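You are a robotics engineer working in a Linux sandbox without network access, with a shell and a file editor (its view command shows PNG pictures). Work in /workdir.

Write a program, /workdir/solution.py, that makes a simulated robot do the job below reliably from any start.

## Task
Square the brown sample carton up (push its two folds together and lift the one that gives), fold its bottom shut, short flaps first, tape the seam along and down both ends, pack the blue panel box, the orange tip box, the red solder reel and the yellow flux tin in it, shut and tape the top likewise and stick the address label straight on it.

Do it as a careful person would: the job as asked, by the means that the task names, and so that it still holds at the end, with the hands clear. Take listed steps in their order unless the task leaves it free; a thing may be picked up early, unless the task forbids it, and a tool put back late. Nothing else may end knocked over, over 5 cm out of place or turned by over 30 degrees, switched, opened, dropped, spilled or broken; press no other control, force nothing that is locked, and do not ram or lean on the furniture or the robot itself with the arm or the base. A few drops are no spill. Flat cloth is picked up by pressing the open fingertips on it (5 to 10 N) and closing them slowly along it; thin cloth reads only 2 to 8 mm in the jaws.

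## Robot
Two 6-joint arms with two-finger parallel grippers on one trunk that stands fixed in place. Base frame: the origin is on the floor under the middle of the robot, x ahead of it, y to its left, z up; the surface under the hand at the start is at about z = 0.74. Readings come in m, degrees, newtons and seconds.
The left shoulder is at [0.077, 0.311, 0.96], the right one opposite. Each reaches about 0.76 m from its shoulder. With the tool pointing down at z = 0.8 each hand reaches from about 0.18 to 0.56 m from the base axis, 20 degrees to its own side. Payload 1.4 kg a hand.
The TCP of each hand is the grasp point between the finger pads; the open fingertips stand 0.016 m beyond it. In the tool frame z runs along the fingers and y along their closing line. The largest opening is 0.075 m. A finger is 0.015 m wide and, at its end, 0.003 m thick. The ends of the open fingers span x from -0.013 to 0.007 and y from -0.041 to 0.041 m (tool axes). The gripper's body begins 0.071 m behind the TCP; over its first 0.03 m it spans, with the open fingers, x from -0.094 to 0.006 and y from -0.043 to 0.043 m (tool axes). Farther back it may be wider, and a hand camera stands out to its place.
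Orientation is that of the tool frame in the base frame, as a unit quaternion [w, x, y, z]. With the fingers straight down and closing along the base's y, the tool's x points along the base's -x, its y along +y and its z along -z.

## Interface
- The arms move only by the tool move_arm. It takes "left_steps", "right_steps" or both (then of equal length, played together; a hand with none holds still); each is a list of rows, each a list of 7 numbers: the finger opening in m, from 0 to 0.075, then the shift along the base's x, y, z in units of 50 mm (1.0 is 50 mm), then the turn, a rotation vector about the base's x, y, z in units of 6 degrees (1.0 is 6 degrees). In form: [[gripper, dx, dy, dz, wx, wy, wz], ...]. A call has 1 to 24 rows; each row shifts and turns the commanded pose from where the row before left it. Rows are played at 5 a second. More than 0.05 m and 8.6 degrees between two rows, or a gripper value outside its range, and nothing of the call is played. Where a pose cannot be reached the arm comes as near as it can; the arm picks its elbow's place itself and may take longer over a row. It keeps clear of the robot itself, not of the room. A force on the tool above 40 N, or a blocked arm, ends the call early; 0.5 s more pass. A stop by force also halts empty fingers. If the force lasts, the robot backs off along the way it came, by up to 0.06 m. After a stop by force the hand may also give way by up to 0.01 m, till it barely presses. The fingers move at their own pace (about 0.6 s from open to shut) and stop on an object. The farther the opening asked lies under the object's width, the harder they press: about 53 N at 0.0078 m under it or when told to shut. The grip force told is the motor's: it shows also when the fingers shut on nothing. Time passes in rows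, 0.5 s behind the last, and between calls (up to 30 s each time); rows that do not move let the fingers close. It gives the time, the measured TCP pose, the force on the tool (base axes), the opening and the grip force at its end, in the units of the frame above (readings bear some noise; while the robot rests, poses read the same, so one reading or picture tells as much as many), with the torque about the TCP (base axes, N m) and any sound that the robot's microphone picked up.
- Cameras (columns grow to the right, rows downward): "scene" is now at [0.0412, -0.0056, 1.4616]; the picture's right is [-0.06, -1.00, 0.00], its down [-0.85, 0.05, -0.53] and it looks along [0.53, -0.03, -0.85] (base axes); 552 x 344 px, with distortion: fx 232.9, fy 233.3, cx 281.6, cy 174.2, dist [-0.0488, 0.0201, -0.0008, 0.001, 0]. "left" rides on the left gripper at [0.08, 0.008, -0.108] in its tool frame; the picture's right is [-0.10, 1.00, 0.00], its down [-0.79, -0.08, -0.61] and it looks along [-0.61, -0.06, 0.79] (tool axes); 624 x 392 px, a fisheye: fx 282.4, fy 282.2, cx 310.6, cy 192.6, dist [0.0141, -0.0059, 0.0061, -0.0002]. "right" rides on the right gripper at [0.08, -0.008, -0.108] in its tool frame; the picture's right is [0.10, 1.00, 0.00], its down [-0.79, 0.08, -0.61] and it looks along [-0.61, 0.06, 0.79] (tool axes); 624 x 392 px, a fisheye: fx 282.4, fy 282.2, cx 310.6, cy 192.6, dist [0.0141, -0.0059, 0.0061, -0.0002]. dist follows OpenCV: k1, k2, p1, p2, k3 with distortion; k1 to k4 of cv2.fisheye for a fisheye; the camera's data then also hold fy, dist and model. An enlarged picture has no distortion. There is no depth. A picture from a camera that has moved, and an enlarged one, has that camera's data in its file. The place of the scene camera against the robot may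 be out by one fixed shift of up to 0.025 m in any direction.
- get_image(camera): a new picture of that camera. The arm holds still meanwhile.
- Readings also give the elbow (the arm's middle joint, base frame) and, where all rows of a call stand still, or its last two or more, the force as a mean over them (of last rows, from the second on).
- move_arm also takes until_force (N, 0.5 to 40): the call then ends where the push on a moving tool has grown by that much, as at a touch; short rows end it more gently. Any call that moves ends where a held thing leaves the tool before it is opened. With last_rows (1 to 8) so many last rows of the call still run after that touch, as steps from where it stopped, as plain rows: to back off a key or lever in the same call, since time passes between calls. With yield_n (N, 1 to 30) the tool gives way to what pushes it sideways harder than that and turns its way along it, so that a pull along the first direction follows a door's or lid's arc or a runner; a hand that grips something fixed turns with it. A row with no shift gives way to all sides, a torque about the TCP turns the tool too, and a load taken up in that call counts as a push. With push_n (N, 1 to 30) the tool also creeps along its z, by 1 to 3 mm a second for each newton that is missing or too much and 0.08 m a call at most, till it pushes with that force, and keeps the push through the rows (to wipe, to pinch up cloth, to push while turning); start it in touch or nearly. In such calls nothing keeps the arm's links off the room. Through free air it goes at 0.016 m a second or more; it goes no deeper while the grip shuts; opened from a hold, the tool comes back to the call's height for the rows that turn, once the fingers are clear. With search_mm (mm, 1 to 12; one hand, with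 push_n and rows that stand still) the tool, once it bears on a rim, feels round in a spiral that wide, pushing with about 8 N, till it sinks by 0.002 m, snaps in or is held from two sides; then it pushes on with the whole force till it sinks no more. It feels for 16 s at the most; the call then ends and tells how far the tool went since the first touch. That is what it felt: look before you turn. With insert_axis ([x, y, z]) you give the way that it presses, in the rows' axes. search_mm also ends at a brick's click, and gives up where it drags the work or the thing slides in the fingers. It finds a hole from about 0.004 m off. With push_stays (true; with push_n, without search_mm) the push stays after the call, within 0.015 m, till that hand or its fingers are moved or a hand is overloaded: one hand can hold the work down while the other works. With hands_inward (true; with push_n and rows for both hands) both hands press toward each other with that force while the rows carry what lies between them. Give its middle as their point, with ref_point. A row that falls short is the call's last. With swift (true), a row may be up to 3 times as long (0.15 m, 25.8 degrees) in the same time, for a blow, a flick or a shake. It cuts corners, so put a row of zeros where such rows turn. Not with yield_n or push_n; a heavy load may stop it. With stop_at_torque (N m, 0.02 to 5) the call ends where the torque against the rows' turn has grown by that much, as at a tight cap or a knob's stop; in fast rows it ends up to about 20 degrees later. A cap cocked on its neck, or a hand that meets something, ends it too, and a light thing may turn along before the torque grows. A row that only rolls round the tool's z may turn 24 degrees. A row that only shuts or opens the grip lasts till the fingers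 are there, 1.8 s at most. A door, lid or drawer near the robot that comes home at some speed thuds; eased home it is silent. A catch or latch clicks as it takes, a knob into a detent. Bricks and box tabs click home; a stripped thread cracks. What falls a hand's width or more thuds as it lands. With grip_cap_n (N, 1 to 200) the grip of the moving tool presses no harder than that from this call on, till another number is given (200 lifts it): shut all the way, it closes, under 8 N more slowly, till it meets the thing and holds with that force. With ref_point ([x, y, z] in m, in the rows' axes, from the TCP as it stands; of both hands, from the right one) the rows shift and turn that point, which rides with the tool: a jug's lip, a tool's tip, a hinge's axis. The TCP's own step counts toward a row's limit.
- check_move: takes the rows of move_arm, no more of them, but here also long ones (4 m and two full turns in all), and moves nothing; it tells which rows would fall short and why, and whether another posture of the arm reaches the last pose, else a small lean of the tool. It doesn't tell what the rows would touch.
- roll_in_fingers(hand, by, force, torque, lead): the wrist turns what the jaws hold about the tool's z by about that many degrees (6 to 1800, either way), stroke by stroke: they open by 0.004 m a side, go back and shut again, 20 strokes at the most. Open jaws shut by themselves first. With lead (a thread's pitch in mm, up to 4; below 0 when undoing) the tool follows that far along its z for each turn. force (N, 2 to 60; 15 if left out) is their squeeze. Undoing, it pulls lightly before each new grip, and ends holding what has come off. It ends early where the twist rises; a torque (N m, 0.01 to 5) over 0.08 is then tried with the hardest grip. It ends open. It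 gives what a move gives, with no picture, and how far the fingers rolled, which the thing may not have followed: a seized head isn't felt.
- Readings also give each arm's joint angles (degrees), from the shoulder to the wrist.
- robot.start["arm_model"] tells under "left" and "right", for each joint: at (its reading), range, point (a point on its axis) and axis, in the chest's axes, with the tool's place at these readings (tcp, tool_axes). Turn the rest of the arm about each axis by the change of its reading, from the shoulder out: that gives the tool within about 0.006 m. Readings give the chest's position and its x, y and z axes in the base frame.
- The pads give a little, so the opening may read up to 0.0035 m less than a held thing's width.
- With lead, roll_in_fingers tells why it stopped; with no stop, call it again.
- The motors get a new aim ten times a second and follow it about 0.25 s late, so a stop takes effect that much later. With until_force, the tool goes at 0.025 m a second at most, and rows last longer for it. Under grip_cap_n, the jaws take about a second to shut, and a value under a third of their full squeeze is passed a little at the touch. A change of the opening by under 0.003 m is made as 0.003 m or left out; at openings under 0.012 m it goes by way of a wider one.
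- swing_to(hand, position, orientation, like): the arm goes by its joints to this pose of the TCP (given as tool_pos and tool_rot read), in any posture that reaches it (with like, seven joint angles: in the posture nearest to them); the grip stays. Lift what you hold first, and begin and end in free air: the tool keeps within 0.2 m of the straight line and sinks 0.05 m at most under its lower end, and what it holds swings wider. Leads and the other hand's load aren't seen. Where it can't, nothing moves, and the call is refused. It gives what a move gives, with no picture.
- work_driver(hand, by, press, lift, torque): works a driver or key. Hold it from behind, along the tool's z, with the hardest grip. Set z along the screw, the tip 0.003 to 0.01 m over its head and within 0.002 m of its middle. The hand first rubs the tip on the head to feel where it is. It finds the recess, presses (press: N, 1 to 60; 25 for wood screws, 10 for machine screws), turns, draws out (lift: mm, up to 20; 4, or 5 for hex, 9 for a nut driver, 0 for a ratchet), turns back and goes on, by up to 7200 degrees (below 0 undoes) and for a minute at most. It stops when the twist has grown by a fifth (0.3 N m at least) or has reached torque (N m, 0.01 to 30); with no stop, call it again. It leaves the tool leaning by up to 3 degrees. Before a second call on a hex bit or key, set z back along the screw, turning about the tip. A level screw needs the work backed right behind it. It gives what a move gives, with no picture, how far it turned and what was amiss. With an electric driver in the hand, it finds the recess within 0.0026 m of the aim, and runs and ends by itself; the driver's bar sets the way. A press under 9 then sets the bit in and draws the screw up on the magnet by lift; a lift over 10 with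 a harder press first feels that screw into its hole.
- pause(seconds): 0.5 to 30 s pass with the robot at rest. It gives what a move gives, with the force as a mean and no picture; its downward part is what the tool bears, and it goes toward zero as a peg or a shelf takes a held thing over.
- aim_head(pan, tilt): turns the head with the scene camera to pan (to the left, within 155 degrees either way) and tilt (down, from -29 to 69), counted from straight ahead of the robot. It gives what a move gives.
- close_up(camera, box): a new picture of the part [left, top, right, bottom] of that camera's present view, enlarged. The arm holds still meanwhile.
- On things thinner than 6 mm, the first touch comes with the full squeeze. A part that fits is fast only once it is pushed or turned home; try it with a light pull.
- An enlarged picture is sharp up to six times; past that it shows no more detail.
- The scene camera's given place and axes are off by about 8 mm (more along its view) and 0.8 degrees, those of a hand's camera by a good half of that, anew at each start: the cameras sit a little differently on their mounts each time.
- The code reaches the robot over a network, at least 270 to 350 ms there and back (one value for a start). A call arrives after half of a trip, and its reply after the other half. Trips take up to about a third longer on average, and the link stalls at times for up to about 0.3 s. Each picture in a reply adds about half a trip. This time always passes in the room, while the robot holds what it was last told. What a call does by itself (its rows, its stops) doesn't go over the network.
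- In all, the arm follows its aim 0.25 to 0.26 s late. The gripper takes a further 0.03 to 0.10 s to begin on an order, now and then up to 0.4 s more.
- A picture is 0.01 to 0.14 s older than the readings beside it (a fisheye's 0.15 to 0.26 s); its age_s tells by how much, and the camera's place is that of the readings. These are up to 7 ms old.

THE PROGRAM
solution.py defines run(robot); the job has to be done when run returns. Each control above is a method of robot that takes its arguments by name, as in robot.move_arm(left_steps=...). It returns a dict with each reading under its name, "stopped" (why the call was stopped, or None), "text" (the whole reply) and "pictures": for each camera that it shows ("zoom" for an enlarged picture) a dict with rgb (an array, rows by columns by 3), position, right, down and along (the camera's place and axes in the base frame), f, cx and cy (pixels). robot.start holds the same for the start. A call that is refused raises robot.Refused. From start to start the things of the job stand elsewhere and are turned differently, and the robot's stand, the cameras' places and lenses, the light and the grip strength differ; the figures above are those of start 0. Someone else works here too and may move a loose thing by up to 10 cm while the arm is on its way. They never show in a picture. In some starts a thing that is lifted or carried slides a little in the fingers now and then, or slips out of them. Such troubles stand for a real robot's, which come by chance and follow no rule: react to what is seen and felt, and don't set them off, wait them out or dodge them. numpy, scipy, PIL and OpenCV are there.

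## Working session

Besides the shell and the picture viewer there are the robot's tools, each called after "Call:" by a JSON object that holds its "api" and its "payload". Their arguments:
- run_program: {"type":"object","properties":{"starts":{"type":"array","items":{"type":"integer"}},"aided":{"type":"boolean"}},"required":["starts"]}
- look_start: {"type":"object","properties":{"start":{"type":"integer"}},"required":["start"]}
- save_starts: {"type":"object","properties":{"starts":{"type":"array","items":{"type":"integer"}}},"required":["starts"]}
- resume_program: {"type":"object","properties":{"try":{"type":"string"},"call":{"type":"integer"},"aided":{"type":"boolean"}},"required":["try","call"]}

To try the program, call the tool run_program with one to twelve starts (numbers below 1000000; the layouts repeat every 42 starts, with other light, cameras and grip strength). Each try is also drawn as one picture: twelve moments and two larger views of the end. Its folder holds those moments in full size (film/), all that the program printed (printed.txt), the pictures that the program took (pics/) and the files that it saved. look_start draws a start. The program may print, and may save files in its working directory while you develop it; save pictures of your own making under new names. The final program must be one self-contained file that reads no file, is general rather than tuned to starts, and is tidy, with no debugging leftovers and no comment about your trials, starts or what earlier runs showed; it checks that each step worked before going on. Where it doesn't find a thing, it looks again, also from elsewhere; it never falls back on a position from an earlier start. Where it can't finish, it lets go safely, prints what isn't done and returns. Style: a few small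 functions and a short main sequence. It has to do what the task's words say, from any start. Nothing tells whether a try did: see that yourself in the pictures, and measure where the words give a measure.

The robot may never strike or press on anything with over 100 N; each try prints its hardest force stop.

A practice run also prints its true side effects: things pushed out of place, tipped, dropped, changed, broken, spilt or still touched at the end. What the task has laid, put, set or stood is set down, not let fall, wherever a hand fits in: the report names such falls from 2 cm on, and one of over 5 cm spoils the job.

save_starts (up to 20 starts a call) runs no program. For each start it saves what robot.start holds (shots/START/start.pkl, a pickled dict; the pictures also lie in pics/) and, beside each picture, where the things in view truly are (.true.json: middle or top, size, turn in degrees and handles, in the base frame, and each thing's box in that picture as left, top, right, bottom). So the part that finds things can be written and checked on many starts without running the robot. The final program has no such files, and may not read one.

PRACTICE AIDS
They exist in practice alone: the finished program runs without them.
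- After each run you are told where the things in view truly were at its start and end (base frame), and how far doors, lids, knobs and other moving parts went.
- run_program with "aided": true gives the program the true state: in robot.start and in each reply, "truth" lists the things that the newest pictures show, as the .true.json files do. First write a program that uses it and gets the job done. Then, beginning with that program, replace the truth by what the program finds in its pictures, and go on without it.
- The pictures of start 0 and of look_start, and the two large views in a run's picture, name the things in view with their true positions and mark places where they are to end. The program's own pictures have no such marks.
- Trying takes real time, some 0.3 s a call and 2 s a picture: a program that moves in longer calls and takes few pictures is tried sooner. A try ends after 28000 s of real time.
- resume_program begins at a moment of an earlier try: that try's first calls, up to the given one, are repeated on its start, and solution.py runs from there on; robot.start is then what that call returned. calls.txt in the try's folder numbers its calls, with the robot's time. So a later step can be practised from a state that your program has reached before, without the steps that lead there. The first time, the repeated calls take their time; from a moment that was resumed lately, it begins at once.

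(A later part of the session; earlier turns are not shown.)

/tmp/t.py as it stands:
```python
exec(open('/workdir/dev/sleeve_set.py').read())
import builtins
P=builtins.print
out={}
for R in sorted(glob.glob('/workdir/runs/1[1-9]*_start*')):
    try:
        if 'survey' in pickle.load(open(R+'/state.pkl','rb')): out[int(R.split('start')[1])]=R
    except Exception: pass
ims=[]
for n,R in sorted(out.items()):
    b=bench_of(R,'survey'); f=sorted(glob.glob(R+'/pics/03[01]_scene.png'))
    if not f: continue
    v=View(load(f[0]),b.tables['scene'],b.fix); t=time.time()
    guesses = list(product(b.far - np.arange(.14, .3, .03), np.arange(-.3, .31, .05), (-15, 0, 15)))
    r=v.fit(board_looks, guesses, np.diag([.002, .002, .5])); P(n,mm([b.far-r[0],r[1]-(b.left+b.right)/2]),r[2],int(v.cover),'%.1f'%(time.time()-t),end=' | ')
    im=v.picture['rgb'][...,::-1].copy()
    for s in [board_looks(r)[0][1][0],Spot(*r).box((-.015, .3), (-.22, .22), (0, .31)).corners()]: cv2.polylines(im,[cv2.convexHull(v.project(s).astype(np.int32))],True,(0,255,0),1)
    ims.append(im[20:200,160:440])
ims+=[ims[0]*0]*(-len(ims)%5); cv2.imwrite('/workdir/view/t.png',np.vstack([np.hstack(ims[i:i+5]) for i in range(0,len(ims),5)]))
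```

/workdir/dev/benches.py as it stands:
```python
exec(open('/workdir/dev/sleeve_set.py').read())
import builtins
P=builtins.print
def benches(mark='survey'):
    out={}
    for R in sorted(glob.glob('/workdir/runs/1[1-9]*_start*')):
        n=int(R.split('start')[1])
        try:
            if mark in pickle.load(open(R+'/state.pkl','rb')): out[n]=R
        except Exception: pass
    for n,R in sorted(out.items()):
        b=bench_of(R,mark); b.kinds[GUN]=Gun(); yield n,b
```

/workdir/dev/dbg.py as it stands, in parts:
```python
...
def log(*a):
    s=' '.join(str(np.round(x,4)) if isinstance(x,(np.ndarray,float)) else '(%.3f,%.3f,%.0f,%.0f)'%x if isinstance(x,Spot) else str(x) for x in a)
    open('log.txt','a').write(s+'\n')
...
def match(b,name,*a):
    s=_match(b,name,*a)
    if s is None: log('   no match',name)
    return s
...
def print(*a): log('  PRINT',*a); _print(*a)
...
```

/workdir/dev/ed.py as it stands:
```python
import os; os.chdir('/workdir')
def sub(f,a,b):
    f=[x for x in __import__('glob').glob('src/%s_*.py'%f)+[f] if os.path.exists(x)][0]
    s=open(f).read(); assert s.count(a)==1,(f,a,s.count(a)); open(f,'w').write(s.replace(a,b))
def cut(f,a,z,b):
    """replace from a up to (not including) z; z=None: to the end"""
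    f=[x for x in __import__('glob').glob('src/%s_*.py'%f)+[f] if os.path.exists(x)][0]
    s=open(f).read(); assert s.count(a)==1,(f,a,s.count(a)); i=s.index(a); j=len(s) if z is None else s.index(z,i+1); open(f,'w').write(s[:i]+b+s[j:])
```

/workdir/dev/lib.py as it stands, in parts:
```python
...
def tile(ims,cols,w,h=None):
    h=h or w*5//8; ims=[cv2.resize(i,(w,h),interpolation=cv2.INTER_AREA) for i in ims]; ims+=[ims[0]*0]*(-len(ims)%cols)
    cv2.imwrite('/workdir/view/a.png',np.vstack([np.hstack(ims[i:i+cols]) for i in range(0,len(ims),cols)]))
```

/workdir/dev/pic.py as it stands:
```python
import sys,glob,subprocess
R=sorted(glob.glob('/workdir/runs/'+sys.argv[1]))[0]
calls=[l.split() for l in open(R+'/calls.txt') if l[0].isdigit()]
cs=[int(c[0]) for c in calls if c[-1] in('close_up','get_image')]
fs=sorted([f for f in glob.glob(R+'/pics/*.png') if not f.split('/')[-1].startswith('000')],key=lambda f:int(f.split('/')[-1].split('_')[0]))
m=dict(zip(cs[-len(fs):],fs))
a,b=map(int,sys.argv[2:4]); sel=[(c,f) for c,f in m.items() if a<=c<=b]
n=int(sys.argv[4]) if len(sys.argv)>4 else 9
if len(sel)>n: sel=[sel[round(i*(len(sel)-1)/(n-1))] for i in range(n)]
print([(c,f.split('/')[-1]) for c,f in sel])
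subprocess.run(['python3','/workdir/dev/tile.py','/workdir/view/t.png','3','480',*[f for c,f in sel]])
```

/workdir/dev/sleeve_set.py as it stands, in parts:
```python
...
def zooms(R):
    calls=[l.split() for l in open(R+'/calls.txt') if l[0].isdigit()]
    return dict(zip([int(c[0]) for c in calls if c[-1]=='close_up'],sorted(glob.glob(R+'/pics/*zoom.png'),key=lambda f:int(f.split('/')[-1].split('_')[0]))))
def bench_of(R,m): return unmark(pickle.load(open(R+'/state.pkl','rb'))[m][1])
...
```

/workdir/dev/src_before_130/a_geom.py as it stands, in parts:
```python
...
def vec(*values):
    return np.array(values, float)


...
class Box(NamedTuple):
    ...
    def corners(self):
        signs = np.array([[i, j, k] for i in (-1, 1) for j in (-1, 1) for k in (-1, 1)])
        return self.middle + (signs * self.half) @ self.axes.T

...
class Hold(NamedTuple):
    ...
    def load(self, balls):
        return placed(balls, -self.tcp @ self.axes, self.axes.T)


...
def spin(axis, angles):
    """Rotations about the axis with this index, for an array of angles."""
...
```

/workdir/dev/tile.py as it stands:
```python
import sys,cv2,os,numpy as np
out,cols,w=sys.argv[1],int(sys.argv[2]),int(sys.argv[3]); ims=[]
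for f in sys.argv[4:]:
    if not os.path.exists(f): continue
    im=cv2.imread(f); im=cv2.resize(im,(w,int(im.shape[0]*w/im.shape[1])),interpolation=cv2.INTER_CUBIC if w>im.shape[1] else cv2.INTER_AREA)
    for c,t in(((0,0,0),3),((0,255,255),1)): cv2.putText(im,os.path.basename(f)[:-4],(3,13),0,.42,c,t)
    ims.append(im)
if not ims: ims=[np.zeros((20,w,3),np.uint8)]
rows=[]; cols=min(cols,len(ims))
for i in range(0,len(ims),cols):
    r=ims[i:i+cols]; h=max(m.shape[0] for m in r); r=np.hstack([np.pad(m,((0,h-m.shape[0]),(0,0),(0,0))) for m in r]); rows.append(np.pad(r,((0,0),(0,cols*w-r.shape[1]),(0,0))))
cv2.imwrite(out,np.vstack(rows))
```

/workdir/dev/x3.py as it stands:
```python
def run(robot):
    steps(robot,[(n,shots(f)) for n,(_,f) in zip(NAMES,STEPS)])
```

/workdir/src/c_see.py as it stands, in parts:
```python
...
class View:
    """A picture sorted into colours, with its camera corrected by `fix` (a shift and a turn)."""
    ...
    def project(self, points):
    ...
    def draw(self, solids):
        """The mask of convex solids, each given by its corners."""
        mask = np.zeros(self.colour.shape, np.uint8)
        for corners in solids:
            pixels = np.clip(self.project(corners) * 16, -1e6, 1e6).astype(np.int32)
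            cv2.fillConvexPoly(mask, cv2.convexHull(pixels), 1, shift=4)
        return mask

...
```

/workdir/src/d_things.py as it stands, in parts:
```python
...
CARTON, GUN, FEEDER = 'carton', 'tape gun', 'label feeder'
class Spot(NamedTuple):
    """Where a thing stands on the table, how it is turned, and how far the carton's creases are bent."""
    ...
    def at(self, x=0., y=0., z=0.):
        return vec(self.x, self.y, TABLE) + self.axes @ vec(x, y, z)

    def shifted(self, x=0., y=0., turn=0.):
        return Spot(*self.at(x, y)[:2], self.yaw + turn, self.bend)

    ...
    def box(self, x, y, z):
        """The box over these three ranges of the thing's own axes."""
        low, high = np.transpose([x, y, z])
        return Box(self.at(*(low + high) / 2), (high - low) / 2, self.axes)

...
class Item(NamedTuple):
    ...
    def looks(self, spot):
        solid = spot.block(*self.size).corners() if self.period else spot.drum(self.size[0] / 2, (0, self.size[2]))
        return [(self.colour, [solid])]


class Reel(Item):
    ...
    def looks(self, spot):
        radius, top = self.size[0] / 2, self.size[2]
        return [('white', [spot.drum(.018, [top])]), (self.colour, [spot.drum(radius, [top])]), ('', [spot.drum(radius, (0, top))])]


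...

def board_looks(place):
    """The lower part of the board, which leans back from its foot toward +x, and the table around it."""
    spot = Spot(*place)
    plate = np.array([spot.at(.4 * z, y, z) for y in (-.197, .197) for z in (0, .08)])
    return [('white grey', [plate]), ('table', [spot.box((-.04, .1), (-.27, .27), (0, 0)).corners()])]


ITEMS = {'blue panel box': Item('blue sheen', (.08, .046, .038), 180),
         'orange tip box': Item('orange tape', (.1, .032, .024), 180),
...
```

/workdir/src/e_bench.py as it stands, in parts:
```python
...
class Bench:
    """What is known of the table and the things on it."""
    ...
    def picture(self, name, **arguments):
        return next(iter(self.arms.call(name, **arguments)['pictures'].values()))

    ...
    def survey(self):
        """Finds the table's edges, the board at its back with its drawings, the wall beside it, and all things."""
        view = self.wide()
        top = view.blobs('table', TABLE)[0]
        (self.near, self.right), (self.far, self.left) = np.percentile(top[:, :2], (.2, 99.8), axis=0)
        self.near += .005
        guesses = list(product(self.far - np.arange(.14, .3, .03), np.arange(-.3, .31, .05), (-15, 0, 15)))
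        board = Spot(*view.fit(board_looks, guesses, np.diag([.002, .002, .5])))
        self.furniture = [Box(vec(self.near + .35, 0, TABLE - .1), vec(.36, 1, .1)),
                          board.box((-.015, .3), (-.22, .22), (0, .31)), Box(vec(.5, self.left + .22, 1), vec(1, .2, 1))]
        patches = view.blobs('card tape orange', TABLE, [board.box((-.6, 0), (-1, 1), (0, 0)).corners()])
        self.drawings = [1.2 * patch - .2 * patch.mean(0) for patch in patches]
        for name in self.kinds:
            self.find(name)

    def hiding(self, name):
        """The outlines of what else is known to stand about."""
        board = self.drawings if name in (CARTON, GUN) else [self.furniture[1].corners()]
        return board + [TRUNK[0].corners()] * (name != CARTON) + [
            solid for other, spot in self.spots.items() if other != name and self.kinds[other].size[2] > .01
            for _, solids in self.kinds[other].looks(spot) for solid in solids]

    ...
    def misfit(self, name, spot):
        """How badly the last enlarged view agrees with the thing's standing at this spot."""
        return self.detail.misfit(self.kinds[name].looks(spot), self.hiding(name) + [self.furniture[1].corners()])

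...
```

View /workdir/view/t.png

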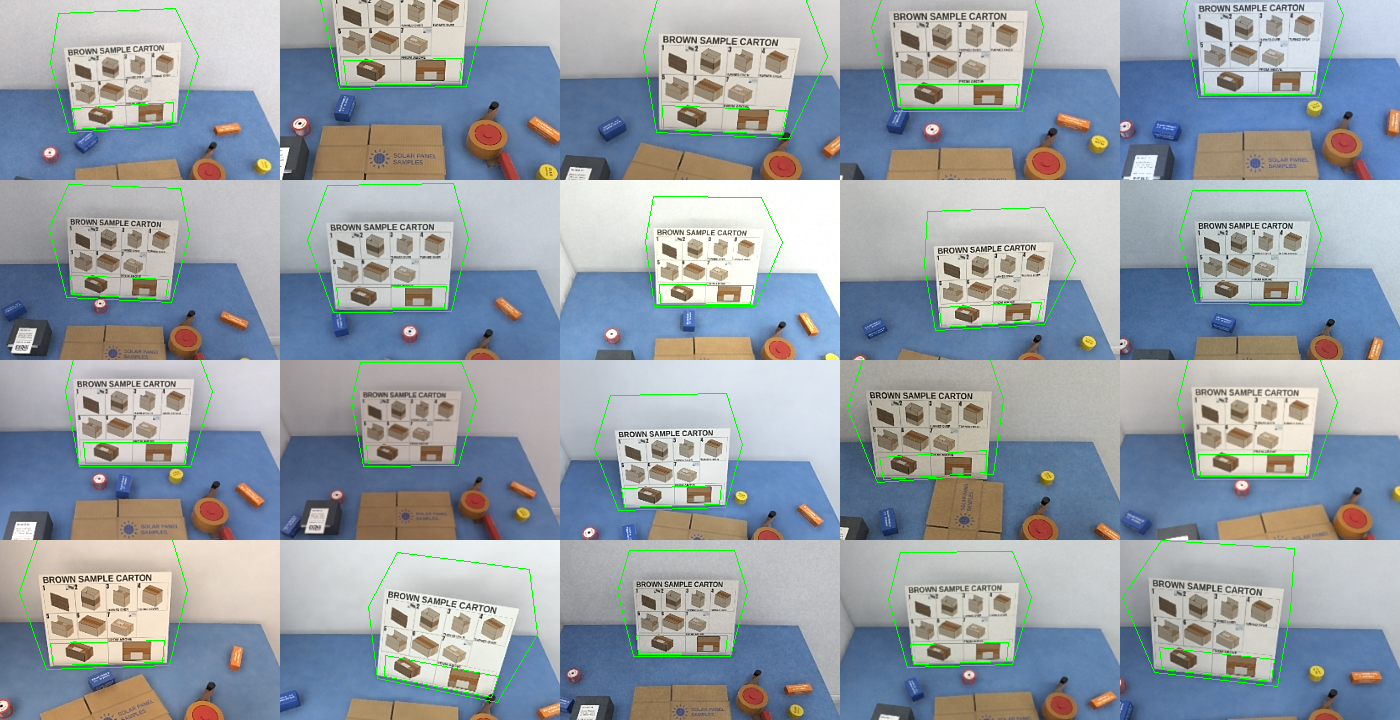

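```bash
cd /workdir; python3 - <<'E'
exec(open('/workdir/dev/ed.py').read())
cut('d','def board_looks','ITEMS = {','''def leaning_board(spot, *half):
    """A slab that leans back from the spot, toward its +x, as the instruction board does."""
    axes = spot.axes @ spin(1, 22)
    return Box(spot.at() + axes @ vec(half[0], 0, half[2]), vec(*half), axes)


def board_looks(place):
    spot = Spot(*place)
    return [('white grey card tape', [leaning_board(spot, 0, .21, .045).corners()]),
            ('table', [spot.box((-.05, .1), (-.28, .28), (0, 0)).corners()])]


''')
sub('e',"board.box((-.015, .3), (-.22, .22), (0, .31))","leaning_board(board.shifted(-.012), .08, .222, .16)")
E
sed -i 's/Spot(\*r).box((-.015, .3), (-.22, .22), (0, .31)).corners()/leaning_board(Spot(*r).shifted(-.012),.08,.222,.16).corners()/' /tmp/t.py; python3 /tmp/t.py
```

```text
0 [214   6] 4.5 4066 0.1 | 1 [206 -12] 0.625 5621 0.1 | 2 [ 280 -114] -4.5 5959 0.1 | 3 [202 -17] 0.125 5610 0.1 | 4 [200 -14] -0.125 4997 0.1 | 5 [214 -22] -3.0 3708 0.1 | 6 [197  22] -0.875 4897 0.1 | 7 [204 -18] 0.5 3649 0.1 | 8 [ 250 -152] 3.25 4185 0.1 | 9 [205 -16] 0.0 3924 0.1 | 10 [200 -20] -0.125 4252 0.1 | 11 [200 -18] -0.5 3201 0.1 | 12 [268  75] 2.125 3566 0.1 | 13 [200  88] -0.25 3923 0.1 | 14 [234  47] 0.125 4703 0.1 | 15 [218  29] 2.75 5186 0.1 | 16 [ 270 -124] -14.0 5069 0.1 | 17 [194 -14] 0.5 3397 0.1 | 18 [225  80] 3.375 3783 0.1 | 19 [246  81] -8.0 5386 0.1 | 
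```

View /workdir/view/t.png

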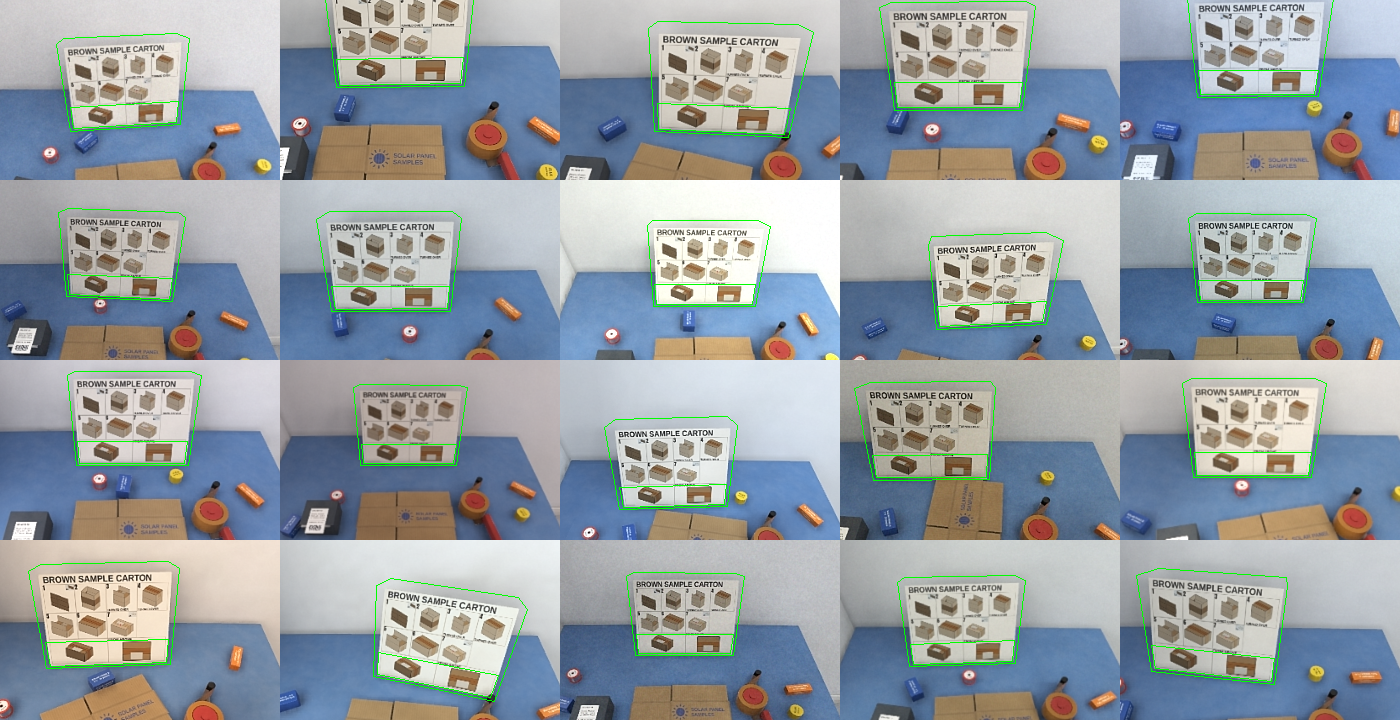

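```bash
cd /workdir; for R in runs/132* runs/125*; do grep -B1 -E '   roller|flaps do not close' $R/log.txt | grep 'find carton' | sed -E 's/.*,([-0-9]+)\) (m\S+) err (\S+) tilt \S+ (.*)/\1 \2 \4/' | python3 -c "
import sys,re
o=[]
for l in sys.stdin:
    w=l.split(); o.append(w[0]+'/'+','.join(x.split('=')[1] for x in w[2:] if re.match('[bf][bt]f=',x) and int(x.split('=')[1])>5))
print('$R'[5:],' '.join(o))"; done; sed -n '/== long /,$p' runs/132_start12/log.txt | grep -E 'find carton|PRINT T|roller|taped' | sed -E 's/ +/ /g; s/ tilt 90//; s/ [a-z]tf=0//g' | cut -c1-110 | head -30
```

```text
132_start10 90/87,90 90/90,90 90/90,86,90,90 90/90,86,90,90
132_start12 74/89,90 76/89,90 52/89,90
132_start13 90/88,90 90/89,90 90/90,88,90,90 90/90,90,90,90
132_start14 91/90,90 90/90,90 90/90,90,90,90 90/89,89,89,90
132_start15 90/90,90 90/90,90 90/90,89,90,89
132_start16 90/87,90 90/87,90 90/87,90 90/87,90
132_start17 90/89,90 90/90,90 90/90,87,90,88 90/89,89,89,90
132_start18 90/86,86 90/89,90
132_start19 90/86,90
132_start2 90/90,90 90/90,90 90/90,90 90/90,90,90,90 90/90,90,90,90 90/90,90,90,90 90/90,90,90,90
132_start6 90/89,90 90/89,90 90/90,85,90,86 90/89,89,89,90
132_start7 90/90,90 90/90,90 90/90,90,90,89 90/89,89,89,90
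125_start1 90/90,90 90/90,90 90/90,86,90,87 90/89,90,89,90
125_start10 
125_start11 90/90,90 90/90,90 89/90,90,90,90 90/90,89,89,90
125_start12 
125_start13 90/88,90 90/90,90 90/90,87,90,90 90/89,89,89,90
125_start2 
125_start3 90/90,90 90/89,90 88/90,88,90,89 90/90,89,89,90
125_start4 90/90,90 90/89,90 90/90,87,90,87 90/89,89,89,90
125_start5 91/90,89 90/90,89 #843/90,90,90,89 #957/89,89,89,89
125_start9 90/88,90 90/90,90 90/90,86,90,88 90/90,90,90,90
#332 t=680 find carton (0.382,-0.018,0,63) m0.03 err 5,4,0 bbf=53 bw=92 fbf=53 lbf=92 lw=87 rbf=99 rw=87
#342 t=700 find carton (0.385,-0.017,-40,75) m0.03 err 4,2,1 bbf=53 bw=92 fbf=53 lbf=91 lw=87 rbf=99 rw=87
#356 t=732 find carton (0.386,-0.018,-40,72) m0.04 err 7,-1,2 bbf=53 bw=92 fbf=53 lbf=91 rbf=99
#358 t=736 find carton (0.386,-0.016,-41,71) m0.04 err 7,1,0 bbf=53 bw=92 fbf=53 lbf=91 lw=87 rbf=99
#369 t=751 find carton (0.390,-0.017,-41,74) m0.04 err 7,2,0 bbf=89 bw=91 fbf=90 lbf=91 lw=89 rbf=99
 PRINT Taping once more, as the long flaps do not close.
#403 t=817 find carton (0.385,-0.021,-40,72) m0.02 err 5,2,1 fbf=53 ftf=1 lbf=91 lw=89 rbf=99
#406 t=825 find carton (0.385,-0.021,-40,70) m0.02 err 5,2,1 bbf=53 bw=90 fbf=53 ftf=1 lbf=91 lw=89 rbf=99
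#414 t=842 find carton (0.384,-0.019,0,64) m0.04 err 7,4,0 bbf=53 bw=92 fbf=53 lbf=91 lw=87 rbf=99
#417 t=848 find carton (0.385,-0.019,0,63) m0.03 err 8,4,0 bbf=53 bw=92 fbf=53 lbf=91 lw=87 rbf=99
#436 t=893 find carton (0.384,-0.020,0,64) m0.03 err 8,4,0 bbf=53 bw=92 fbf=53 lbf=91 lw=87 rbf=99
#439 t=899 find carton (0.384,-0.021,-0,63) m0.03 err 8,3,0 bbf=53 bw=92 fbf=53 lbf=91 lw=87 rbf=99
#449 t=919 find carton (0.387,-0.019,-42,74) m0.03 err 5,0,1 bbf=53 bw=92 fbf=53 lbf=91 lw=87 rbf=99
#463 t=950 find carton (0.387,-0.019,-42,73) m0.03 err 5,0,1 bbf=53 bw=92 fbf=53 lbf=91 lw=87 rbf=99
 PRINT Taping once more, as the tape gun slipped out.
#511 t=1037 find carton (0.387,-0.019,-42,73) m0.03 err 5,0,1 bbf=53 fbf=53 lbf=91 lw=87 rbf=99
#514 t=1045 find carton (0.387,-0.019,-42,73) m0.03 err 5,0,1 bbf=53 bw=92 fbf=53 lbf=91 lw=87 rbf=99
#522 t=1063 find carton (0.382,-0.018,1,65) m0.03 err 8,5,0 bbf=53 bw=92 fbf=53 lbf=91 lw=87 rbf=99
#525 t=1069 find carton (0.381,-0.019,0,64) m0.03 err 7,4,0 bbf=53 bw=92 fbf=53 lbf=91 lw=87 rbf=99
#543 t=1112 find carton (0.381,-0.020,0,64) m0.03 err 7,4,0 bbf=53 bw=92 fbf=53 lbf=91 lw=87 rbf=99
#546 t=1119 find carton (0.381,-0.020,0,64) m0.03 err 7,4,0 bbf=53 bw=92 fbf=53 lbf=91 lw=87 rbf=99
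#556 t=1138 find carton (0.386,-0.019,-40,74) m0.03 err 7,0,2 bbf=53 bw=92 fbf=53 lbf=91 lw=87 rbf=99
#569 t=1168 find carton (0.386,-0.020,-40,73) m0.04 err 7,-1,2 bbf=53 bw=92 fbf=53 lbf=91 rbf=99
#571 t=1173 find carton (0.386,-0.018,-40,72) m0.04 err 7,1,1 bbf=53 bw=92 fbf=53 lbf=91 lw=87 rbf=99
#582 t=1188 find carton (0.391,-0.016,-41,76) m0.04 err 6,3,1 bbf=89 bw=90 fbf=90 lbf=91 lw=89 rbf=99
 roller [ 17 -53] 6.5
 PRINT Taping once more, as the tape gun has shifted in the hand.
#618 t=1256 find carton (0.387,-0.015,-41,74) m0.02 err 4,2,1 fbf=53 lbf=91 lw=88 rbf=99 rw=88
#621 t=1265 find carton (0.386,-0.014,-40,72) m0.02 err 3,3,1 bbf=53 btf=1 bw=91 fbf=53 lbf=91 lw=88 rbf=99 rw
#629 t=1282 find carton (0.381,-0.020,-1,62) m0.03 err 4,2,0 bbf=53 btf=1 bw=92 fbf=53 lbf=91 lw=87 rbf=99 rw=
```

```bash
cd /workdir; cat >> dev/benches.py <<'E'
def resurvey(b,R):
    """the new board for a bench of an older run"""
    view=View(load(sorted(glob.glob(R+'/pics/03[01]_scene.png'))[0]),b.tables['scene'],b.fix)
    b.wide=lambda:view; f=b.find; b.find=lambda n:None; Bench.survey(b); del b.wide,b.find; return b
def show(b,R,calls,guess,name=CARTON,cols=3,w=500):
    Zs=zooms(R); ims=[]; Bench.match=_match
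    for n,g in zip(calls,guess):
        b.detail=v=View(load(Zs[n]),b.tables['scene'],b.fix); s=b.match(name,v,[g]); P(n,s and np.round(s,3),s and round(b.misfit(name,s),3),round(b.misfit(name,g),3))
        im=v.picture['rgb'][...,::-1].copy(); im[v.draw(b.hiding(name))>0]//=2
        for c,S in b.kinds[name].looks(s or g):
            for q in S: cv2.polylines(im,[cv2.convexHull(np.clip(v.project(q),-1e4,1e4).astype(np.int32))],True,(0,255,0),1)
        ims.append(cv2.resize(im,(w,w*5//8),interpolation=cv2.INTER_AREA))
    ims+=[ims[0]*0]*(-len(ims)%cols); cv2.imwrite('/workdir/view/t.png',np.vstack([np.hstack(ims[i:i+cols]) for i in range(0,len(ims),cols)]))
E
grep -B1 'flaps do not' runs/132_start12/log.txt | cut -c1-60; cat > /tmp/t.py <<'E'
exec(open('/workdir/dev/benches.py').read())
R='/workdir/runs/132_start12'; b=resurvey(bench_of(R,'long'),R)
n=int(re.findall(r'#(\d+) .*\n  PRINT Taping once more, as the long',open(R+'/log.txt').read())[1])
show(b,R,[342,369,n],[Spot(.385,-.017,-40,53),Spot(.386,-.016,-41,90),Spot(.386,-.016,-41,90)])
E
python3 /tmp/t.py
```

```text
#369 t=751 find carton (0.390,-0.017,-41,74) m0.04 err 7,2,0
  PRINT Taping once more, as the long flaps do not close.
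--
#691 t=1409 find carton (0.393,-0.017,-40,52) m0.04 err 8,1,
  PRINT Taping once more, as the long flaps do not close.
342 [  0.385  -0.018 -40.5    74.   ] 0.026 0.034
369 [  0.39   -0.016 -41.167  83.   ] 0.021 0.026
691 [  0.393  -0.016 -40.333  50.   ] 0.032 0.051
```

View /workdir/view/t.png

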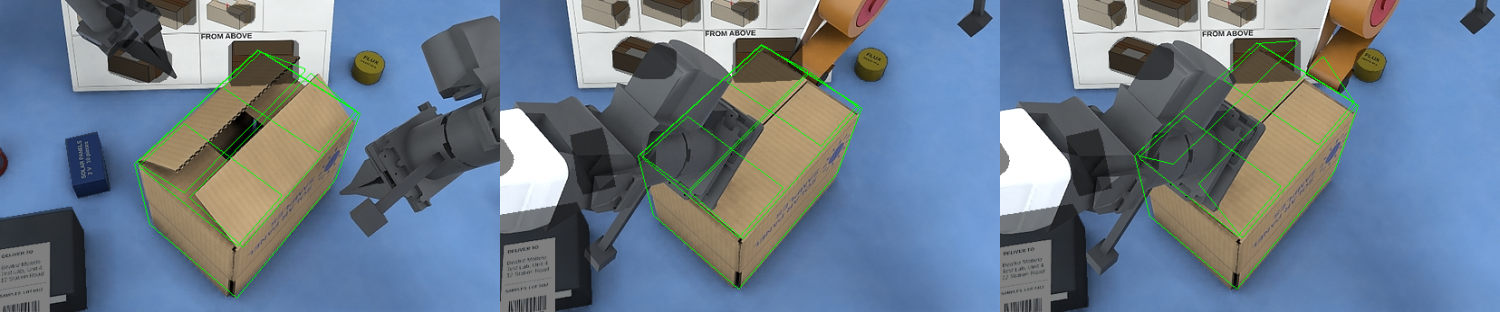

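```bash
cd /workdir; grep -E 'handle seen|find gun' runs/132_start12/log.txt | cut -c1-70 | sed -n '3,30p'; cat > /tmp/t.py <<'E'
import glob,json,subprocess
fs=sorted(glob.glob('/workdir/runs/132_start12/pics/*right.png'))[2:]
print([f[-13:] for f in fs])
subprocess.run(['python3','/workdir/dev/tile.py','/workdir/view/t.png','4','400',*fs[:12]])
E
python3 /tmp/t.py
```

```text
   handle seen [  0 -10]
#52 t=78 find gun (0.364,-0.312,365,0) m0.04 err -2,8,0
   handle seen [  0 -11]
#67 t=102 find gun (0.248,-0.496,51,0) m0.02 err -2,9,0
#346 t=712 find gun (0.248,-0.496,50,0) m0.02 err -2,9,0
   handle seen [-36  -8]
#382 t=778 find gun (0.272,-0.497,45,0) m0.02 err -2,9,0
#385 t=785 find gun (0.272,-0.497,45,0) m0.02 err -2,9,0
   handle seen [  0 -18]
#400 t=808 find gun (0.243,-0.512,45,0) m0.02 err -1,9,0
#452 t=929 find gun (0.243,-0.512,45,0) m0.02 err -1,9,0
   handle seen [-36 -10]
#475 t=976 find gun (0.351,-0.547,76,0) m0.01 err -3,9,0
   handle seen [-33   0]
#490 t=1001 find gun (0.268,-0.496,46,0) m0.02 err -2,10,0
#493 t=1008 find gun (0.268,-0.496,46,0) m0.02 err -2,10,0
   handle seen [  0 -18]
#508 t=1031 find gun (0.244,-0.511,45,0) m0.02 err -1,9,1
#559 t=1148 find gun (0.244,-0.511,45,0) m0.02 err -1,9,1
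   handle seen [-37  -9]
#597 t=1218 find gun (0.272,-0.494,45,0) m0.02 err -2,11,0
#600 t=1225 find gun (0.272,-0.495,45,0) m0.02 err -3,10,0
   handle seen [  0 -19]
#615 t=1248 find gun (0.246,-0.509,45,0) m0.02 err -2,9,0
#667 t=1368 find gun (0.246,-0.509,46,0) m0.01 err -2,9,0
   handle seen [-35 -10]
#703 t=1435 find gun (0.267,-0.503,46,0) m0.02 err -1,9,0
['042_right.png', '064_right.png', '393_right.png', '434_right.png', '503_right.png', '527_right.png', '545_right.png', '614_right.png', '656_right.png', '726_right.png']
```

View /workdir/view/t.png

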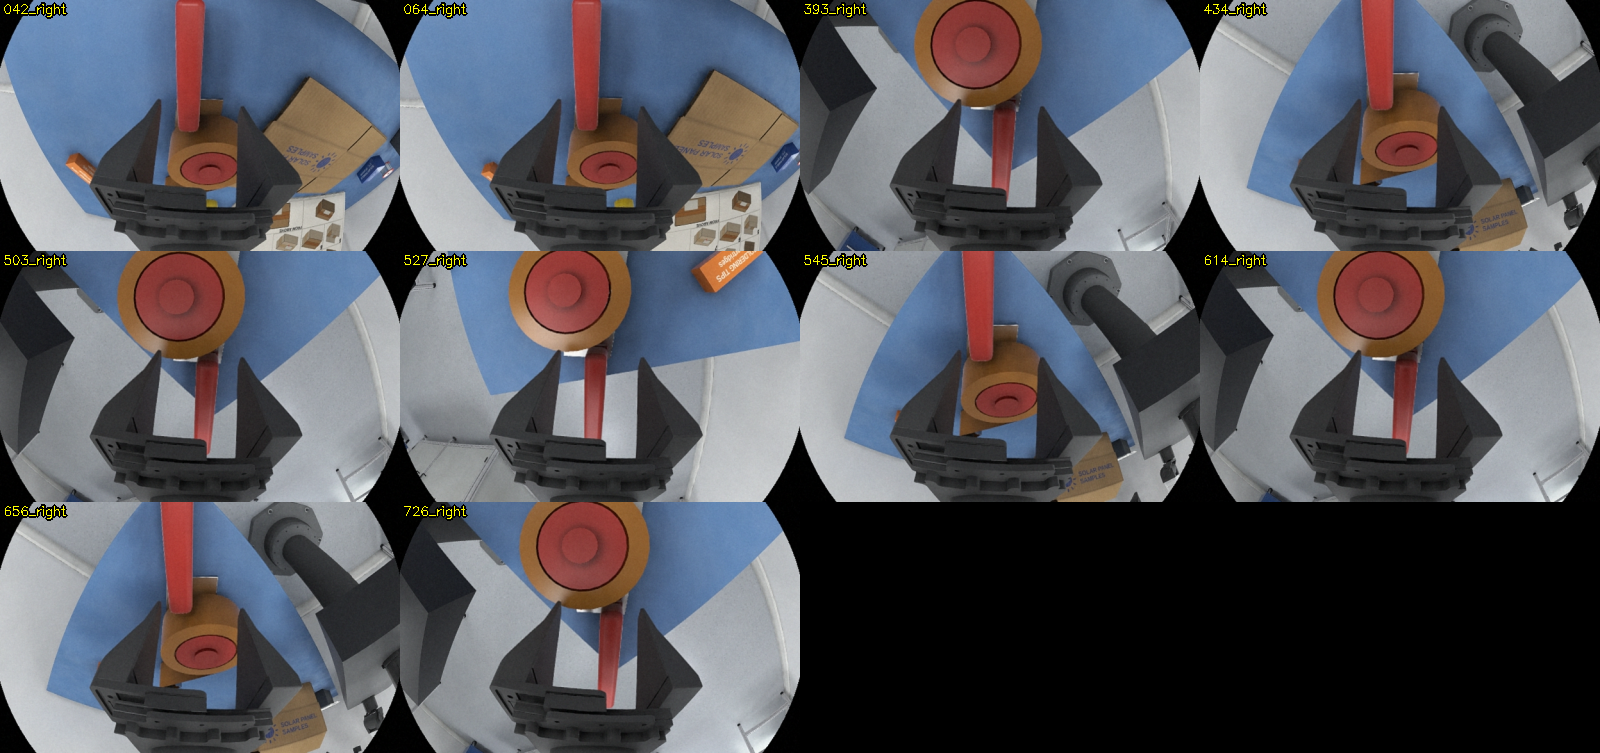

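```bash
cd /workdir; F='s/ +/ /g; s/ [a-z]{2,3}=(0|1|89|90)\b//g'; sed -n '/== long2 /,$p' runs/132_start15/log.txt | grep -E '^#|PRINT|roller|taped|moved|handle|!' | sed -E "$F" | cut -c1-110 | tail -19; python3 dev/pic.py 132_start15 835 856 9
```

```text
 roller [10 -8] 1.75
 ! 769 move_arm ['heard: snap, rip, snap, rip, snap, rip']
 ! 790 move_arm ['heard: snap']
#800 t=1606 find gun (0.382,-0.502,35,0) m0.03 err -4,3,0
#803 t=1616 find carton (0.384,-0.024,-42,90) m0.02 err -1,-2,0 tilt 90
 taped True [0, 0, 15, 44, 43, 41, 40, 38, 38, 38, 44]
#807 t=1626 find carton (0.384,-0.024,-222,90) m0.02 err -1,-1,0 tilt 90
#820 t=1652 find carton (0.442,-0.007,-202,95) m0.01 err -2,-1,0 tilt 90
#823 t=1663 find carton (0.442,-0.008,-202,90) m0.02 err -2,-1,0 tilt 90
#834 t=1688 find carton (0.448,0.054,-128,-1) m0.19 err -3,30,80 tilt 90
#842 t=1705 find carton (0.443,-0.015,-147,95) m0.19 err -8,-38,61 tilt 90
 moved carton 103 0.489
#845 t=1718 find carton (0.439,0.060,-127,-10) m0.20 err -12,36,81 tilt 90
 moved carton 110 0.786
#851 t=1730 find carton (0.456,-0.023,-126,95) m0.10 err 5,-46,82 tilt 90
 moved carton 87 0.488
#856 t=1738 find carton (0.450,0.027,-50,86) m0.22 err -1,4,-20 tilt 90
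 moved carton 184 0.812
 if lay_strip(bench) and taped(bench):
[(839, '900_zoom.png'), (840, '901_scene.png'), (842, '903_zoom.png'), (845, '906_zoom.png'), (849, '910_scene.png'), (850, '911_zoom.png'), (851, '912_zoom.png'), (855, '916_scene.png'), (856, '917_zoom.png')]
```

View /workdir/view/t.png

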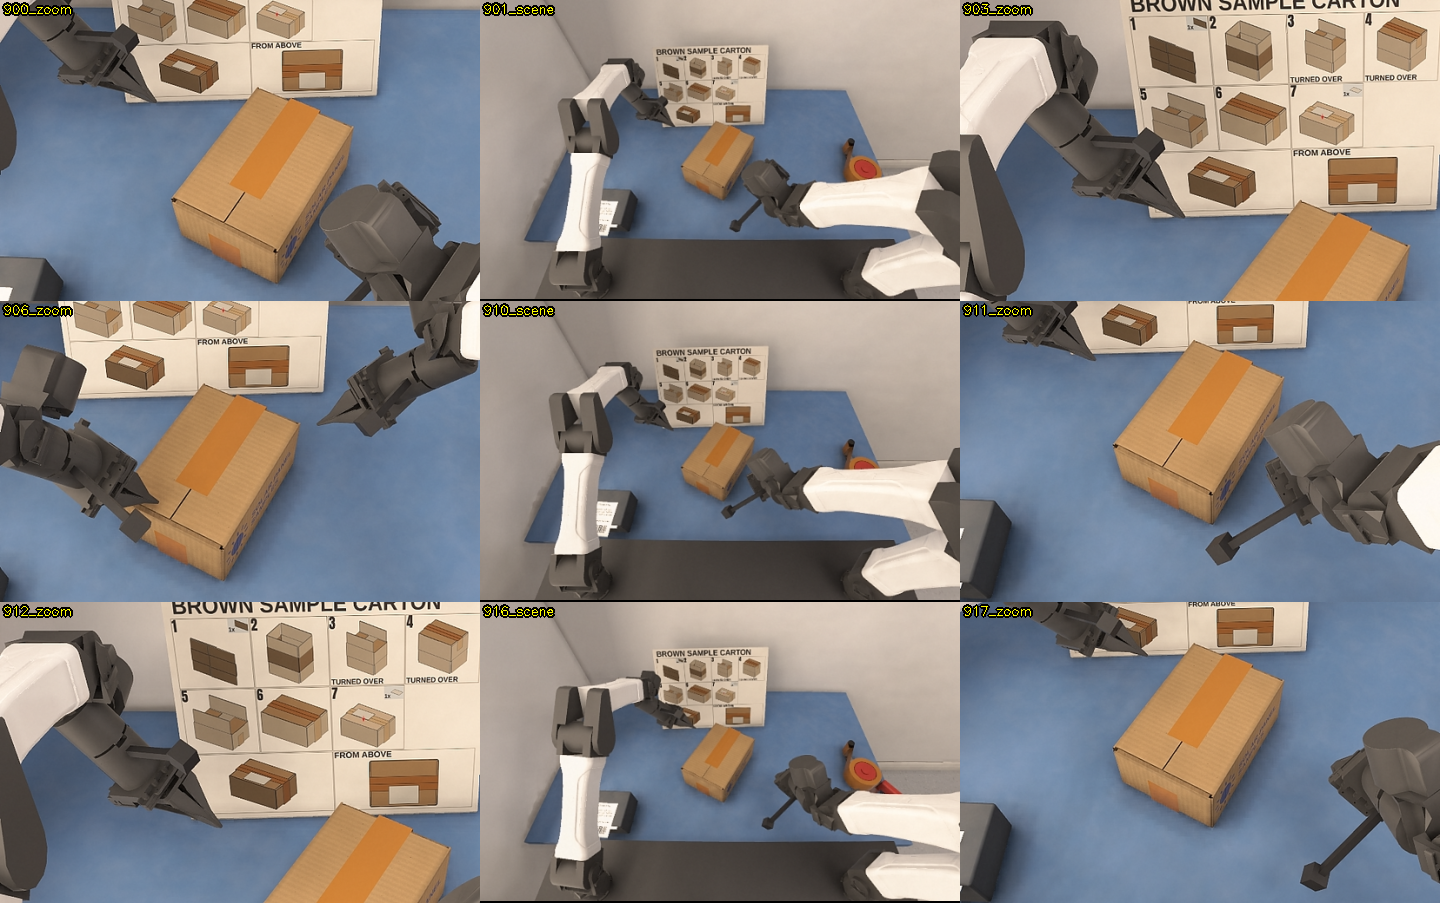

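```bash
cd /workdir; sed -n '805,836p' runs/132_start15/calls.txt | cut -c1-60 | tr '\n' ';' | sed -E 's/ +/ /g'; python3 dev/pic.py 132_start15 805 834 6
```

```text
805 1622.2 s move_arm;806 1625.5 s move_arm;807 1625.9 s close_up;808 1627.8 s move_arm;809 1628.9 s move_arm;810 1634.7 s move_arm;811 1640.4 s move_arm;812 1643.3 s move_arm;813 1644.4 s move_arm;814 1645.8 s move_arm;815 1646.9 s move_arm;816 1648.0 s move_arm;817 1651.7 s move_arm;818 1652.1 s close_up;819 1652.8 s get_image;820 1653.4 s close_up;821 1658.2 s move_arm;822 1663.3 s move_arm;823 1663.7 s close_up;824 1665.7 s move_arm;825 1666.7 s move_arm;826 1672.4 s move_arm;827 1678.3 s move_arm;828 1680.0 s move_arm;829 1681.0 s move_arm;830 1682.7 s move_arm;831 1683.8 s move_arm;832 1684.8 s move_arm;833 1688.5 s move_arm;834 1688.9 s close_up;835 1696.9 s move_arm;836 1698.0 s move_arm;[(807, '867_zoom.png'), (818, '878_zoom.png'), (819, '880_scene.png'), (820, '881_zoom.png'), (823, '884_zoom.png'), (834, '895_zoom.png')]
```

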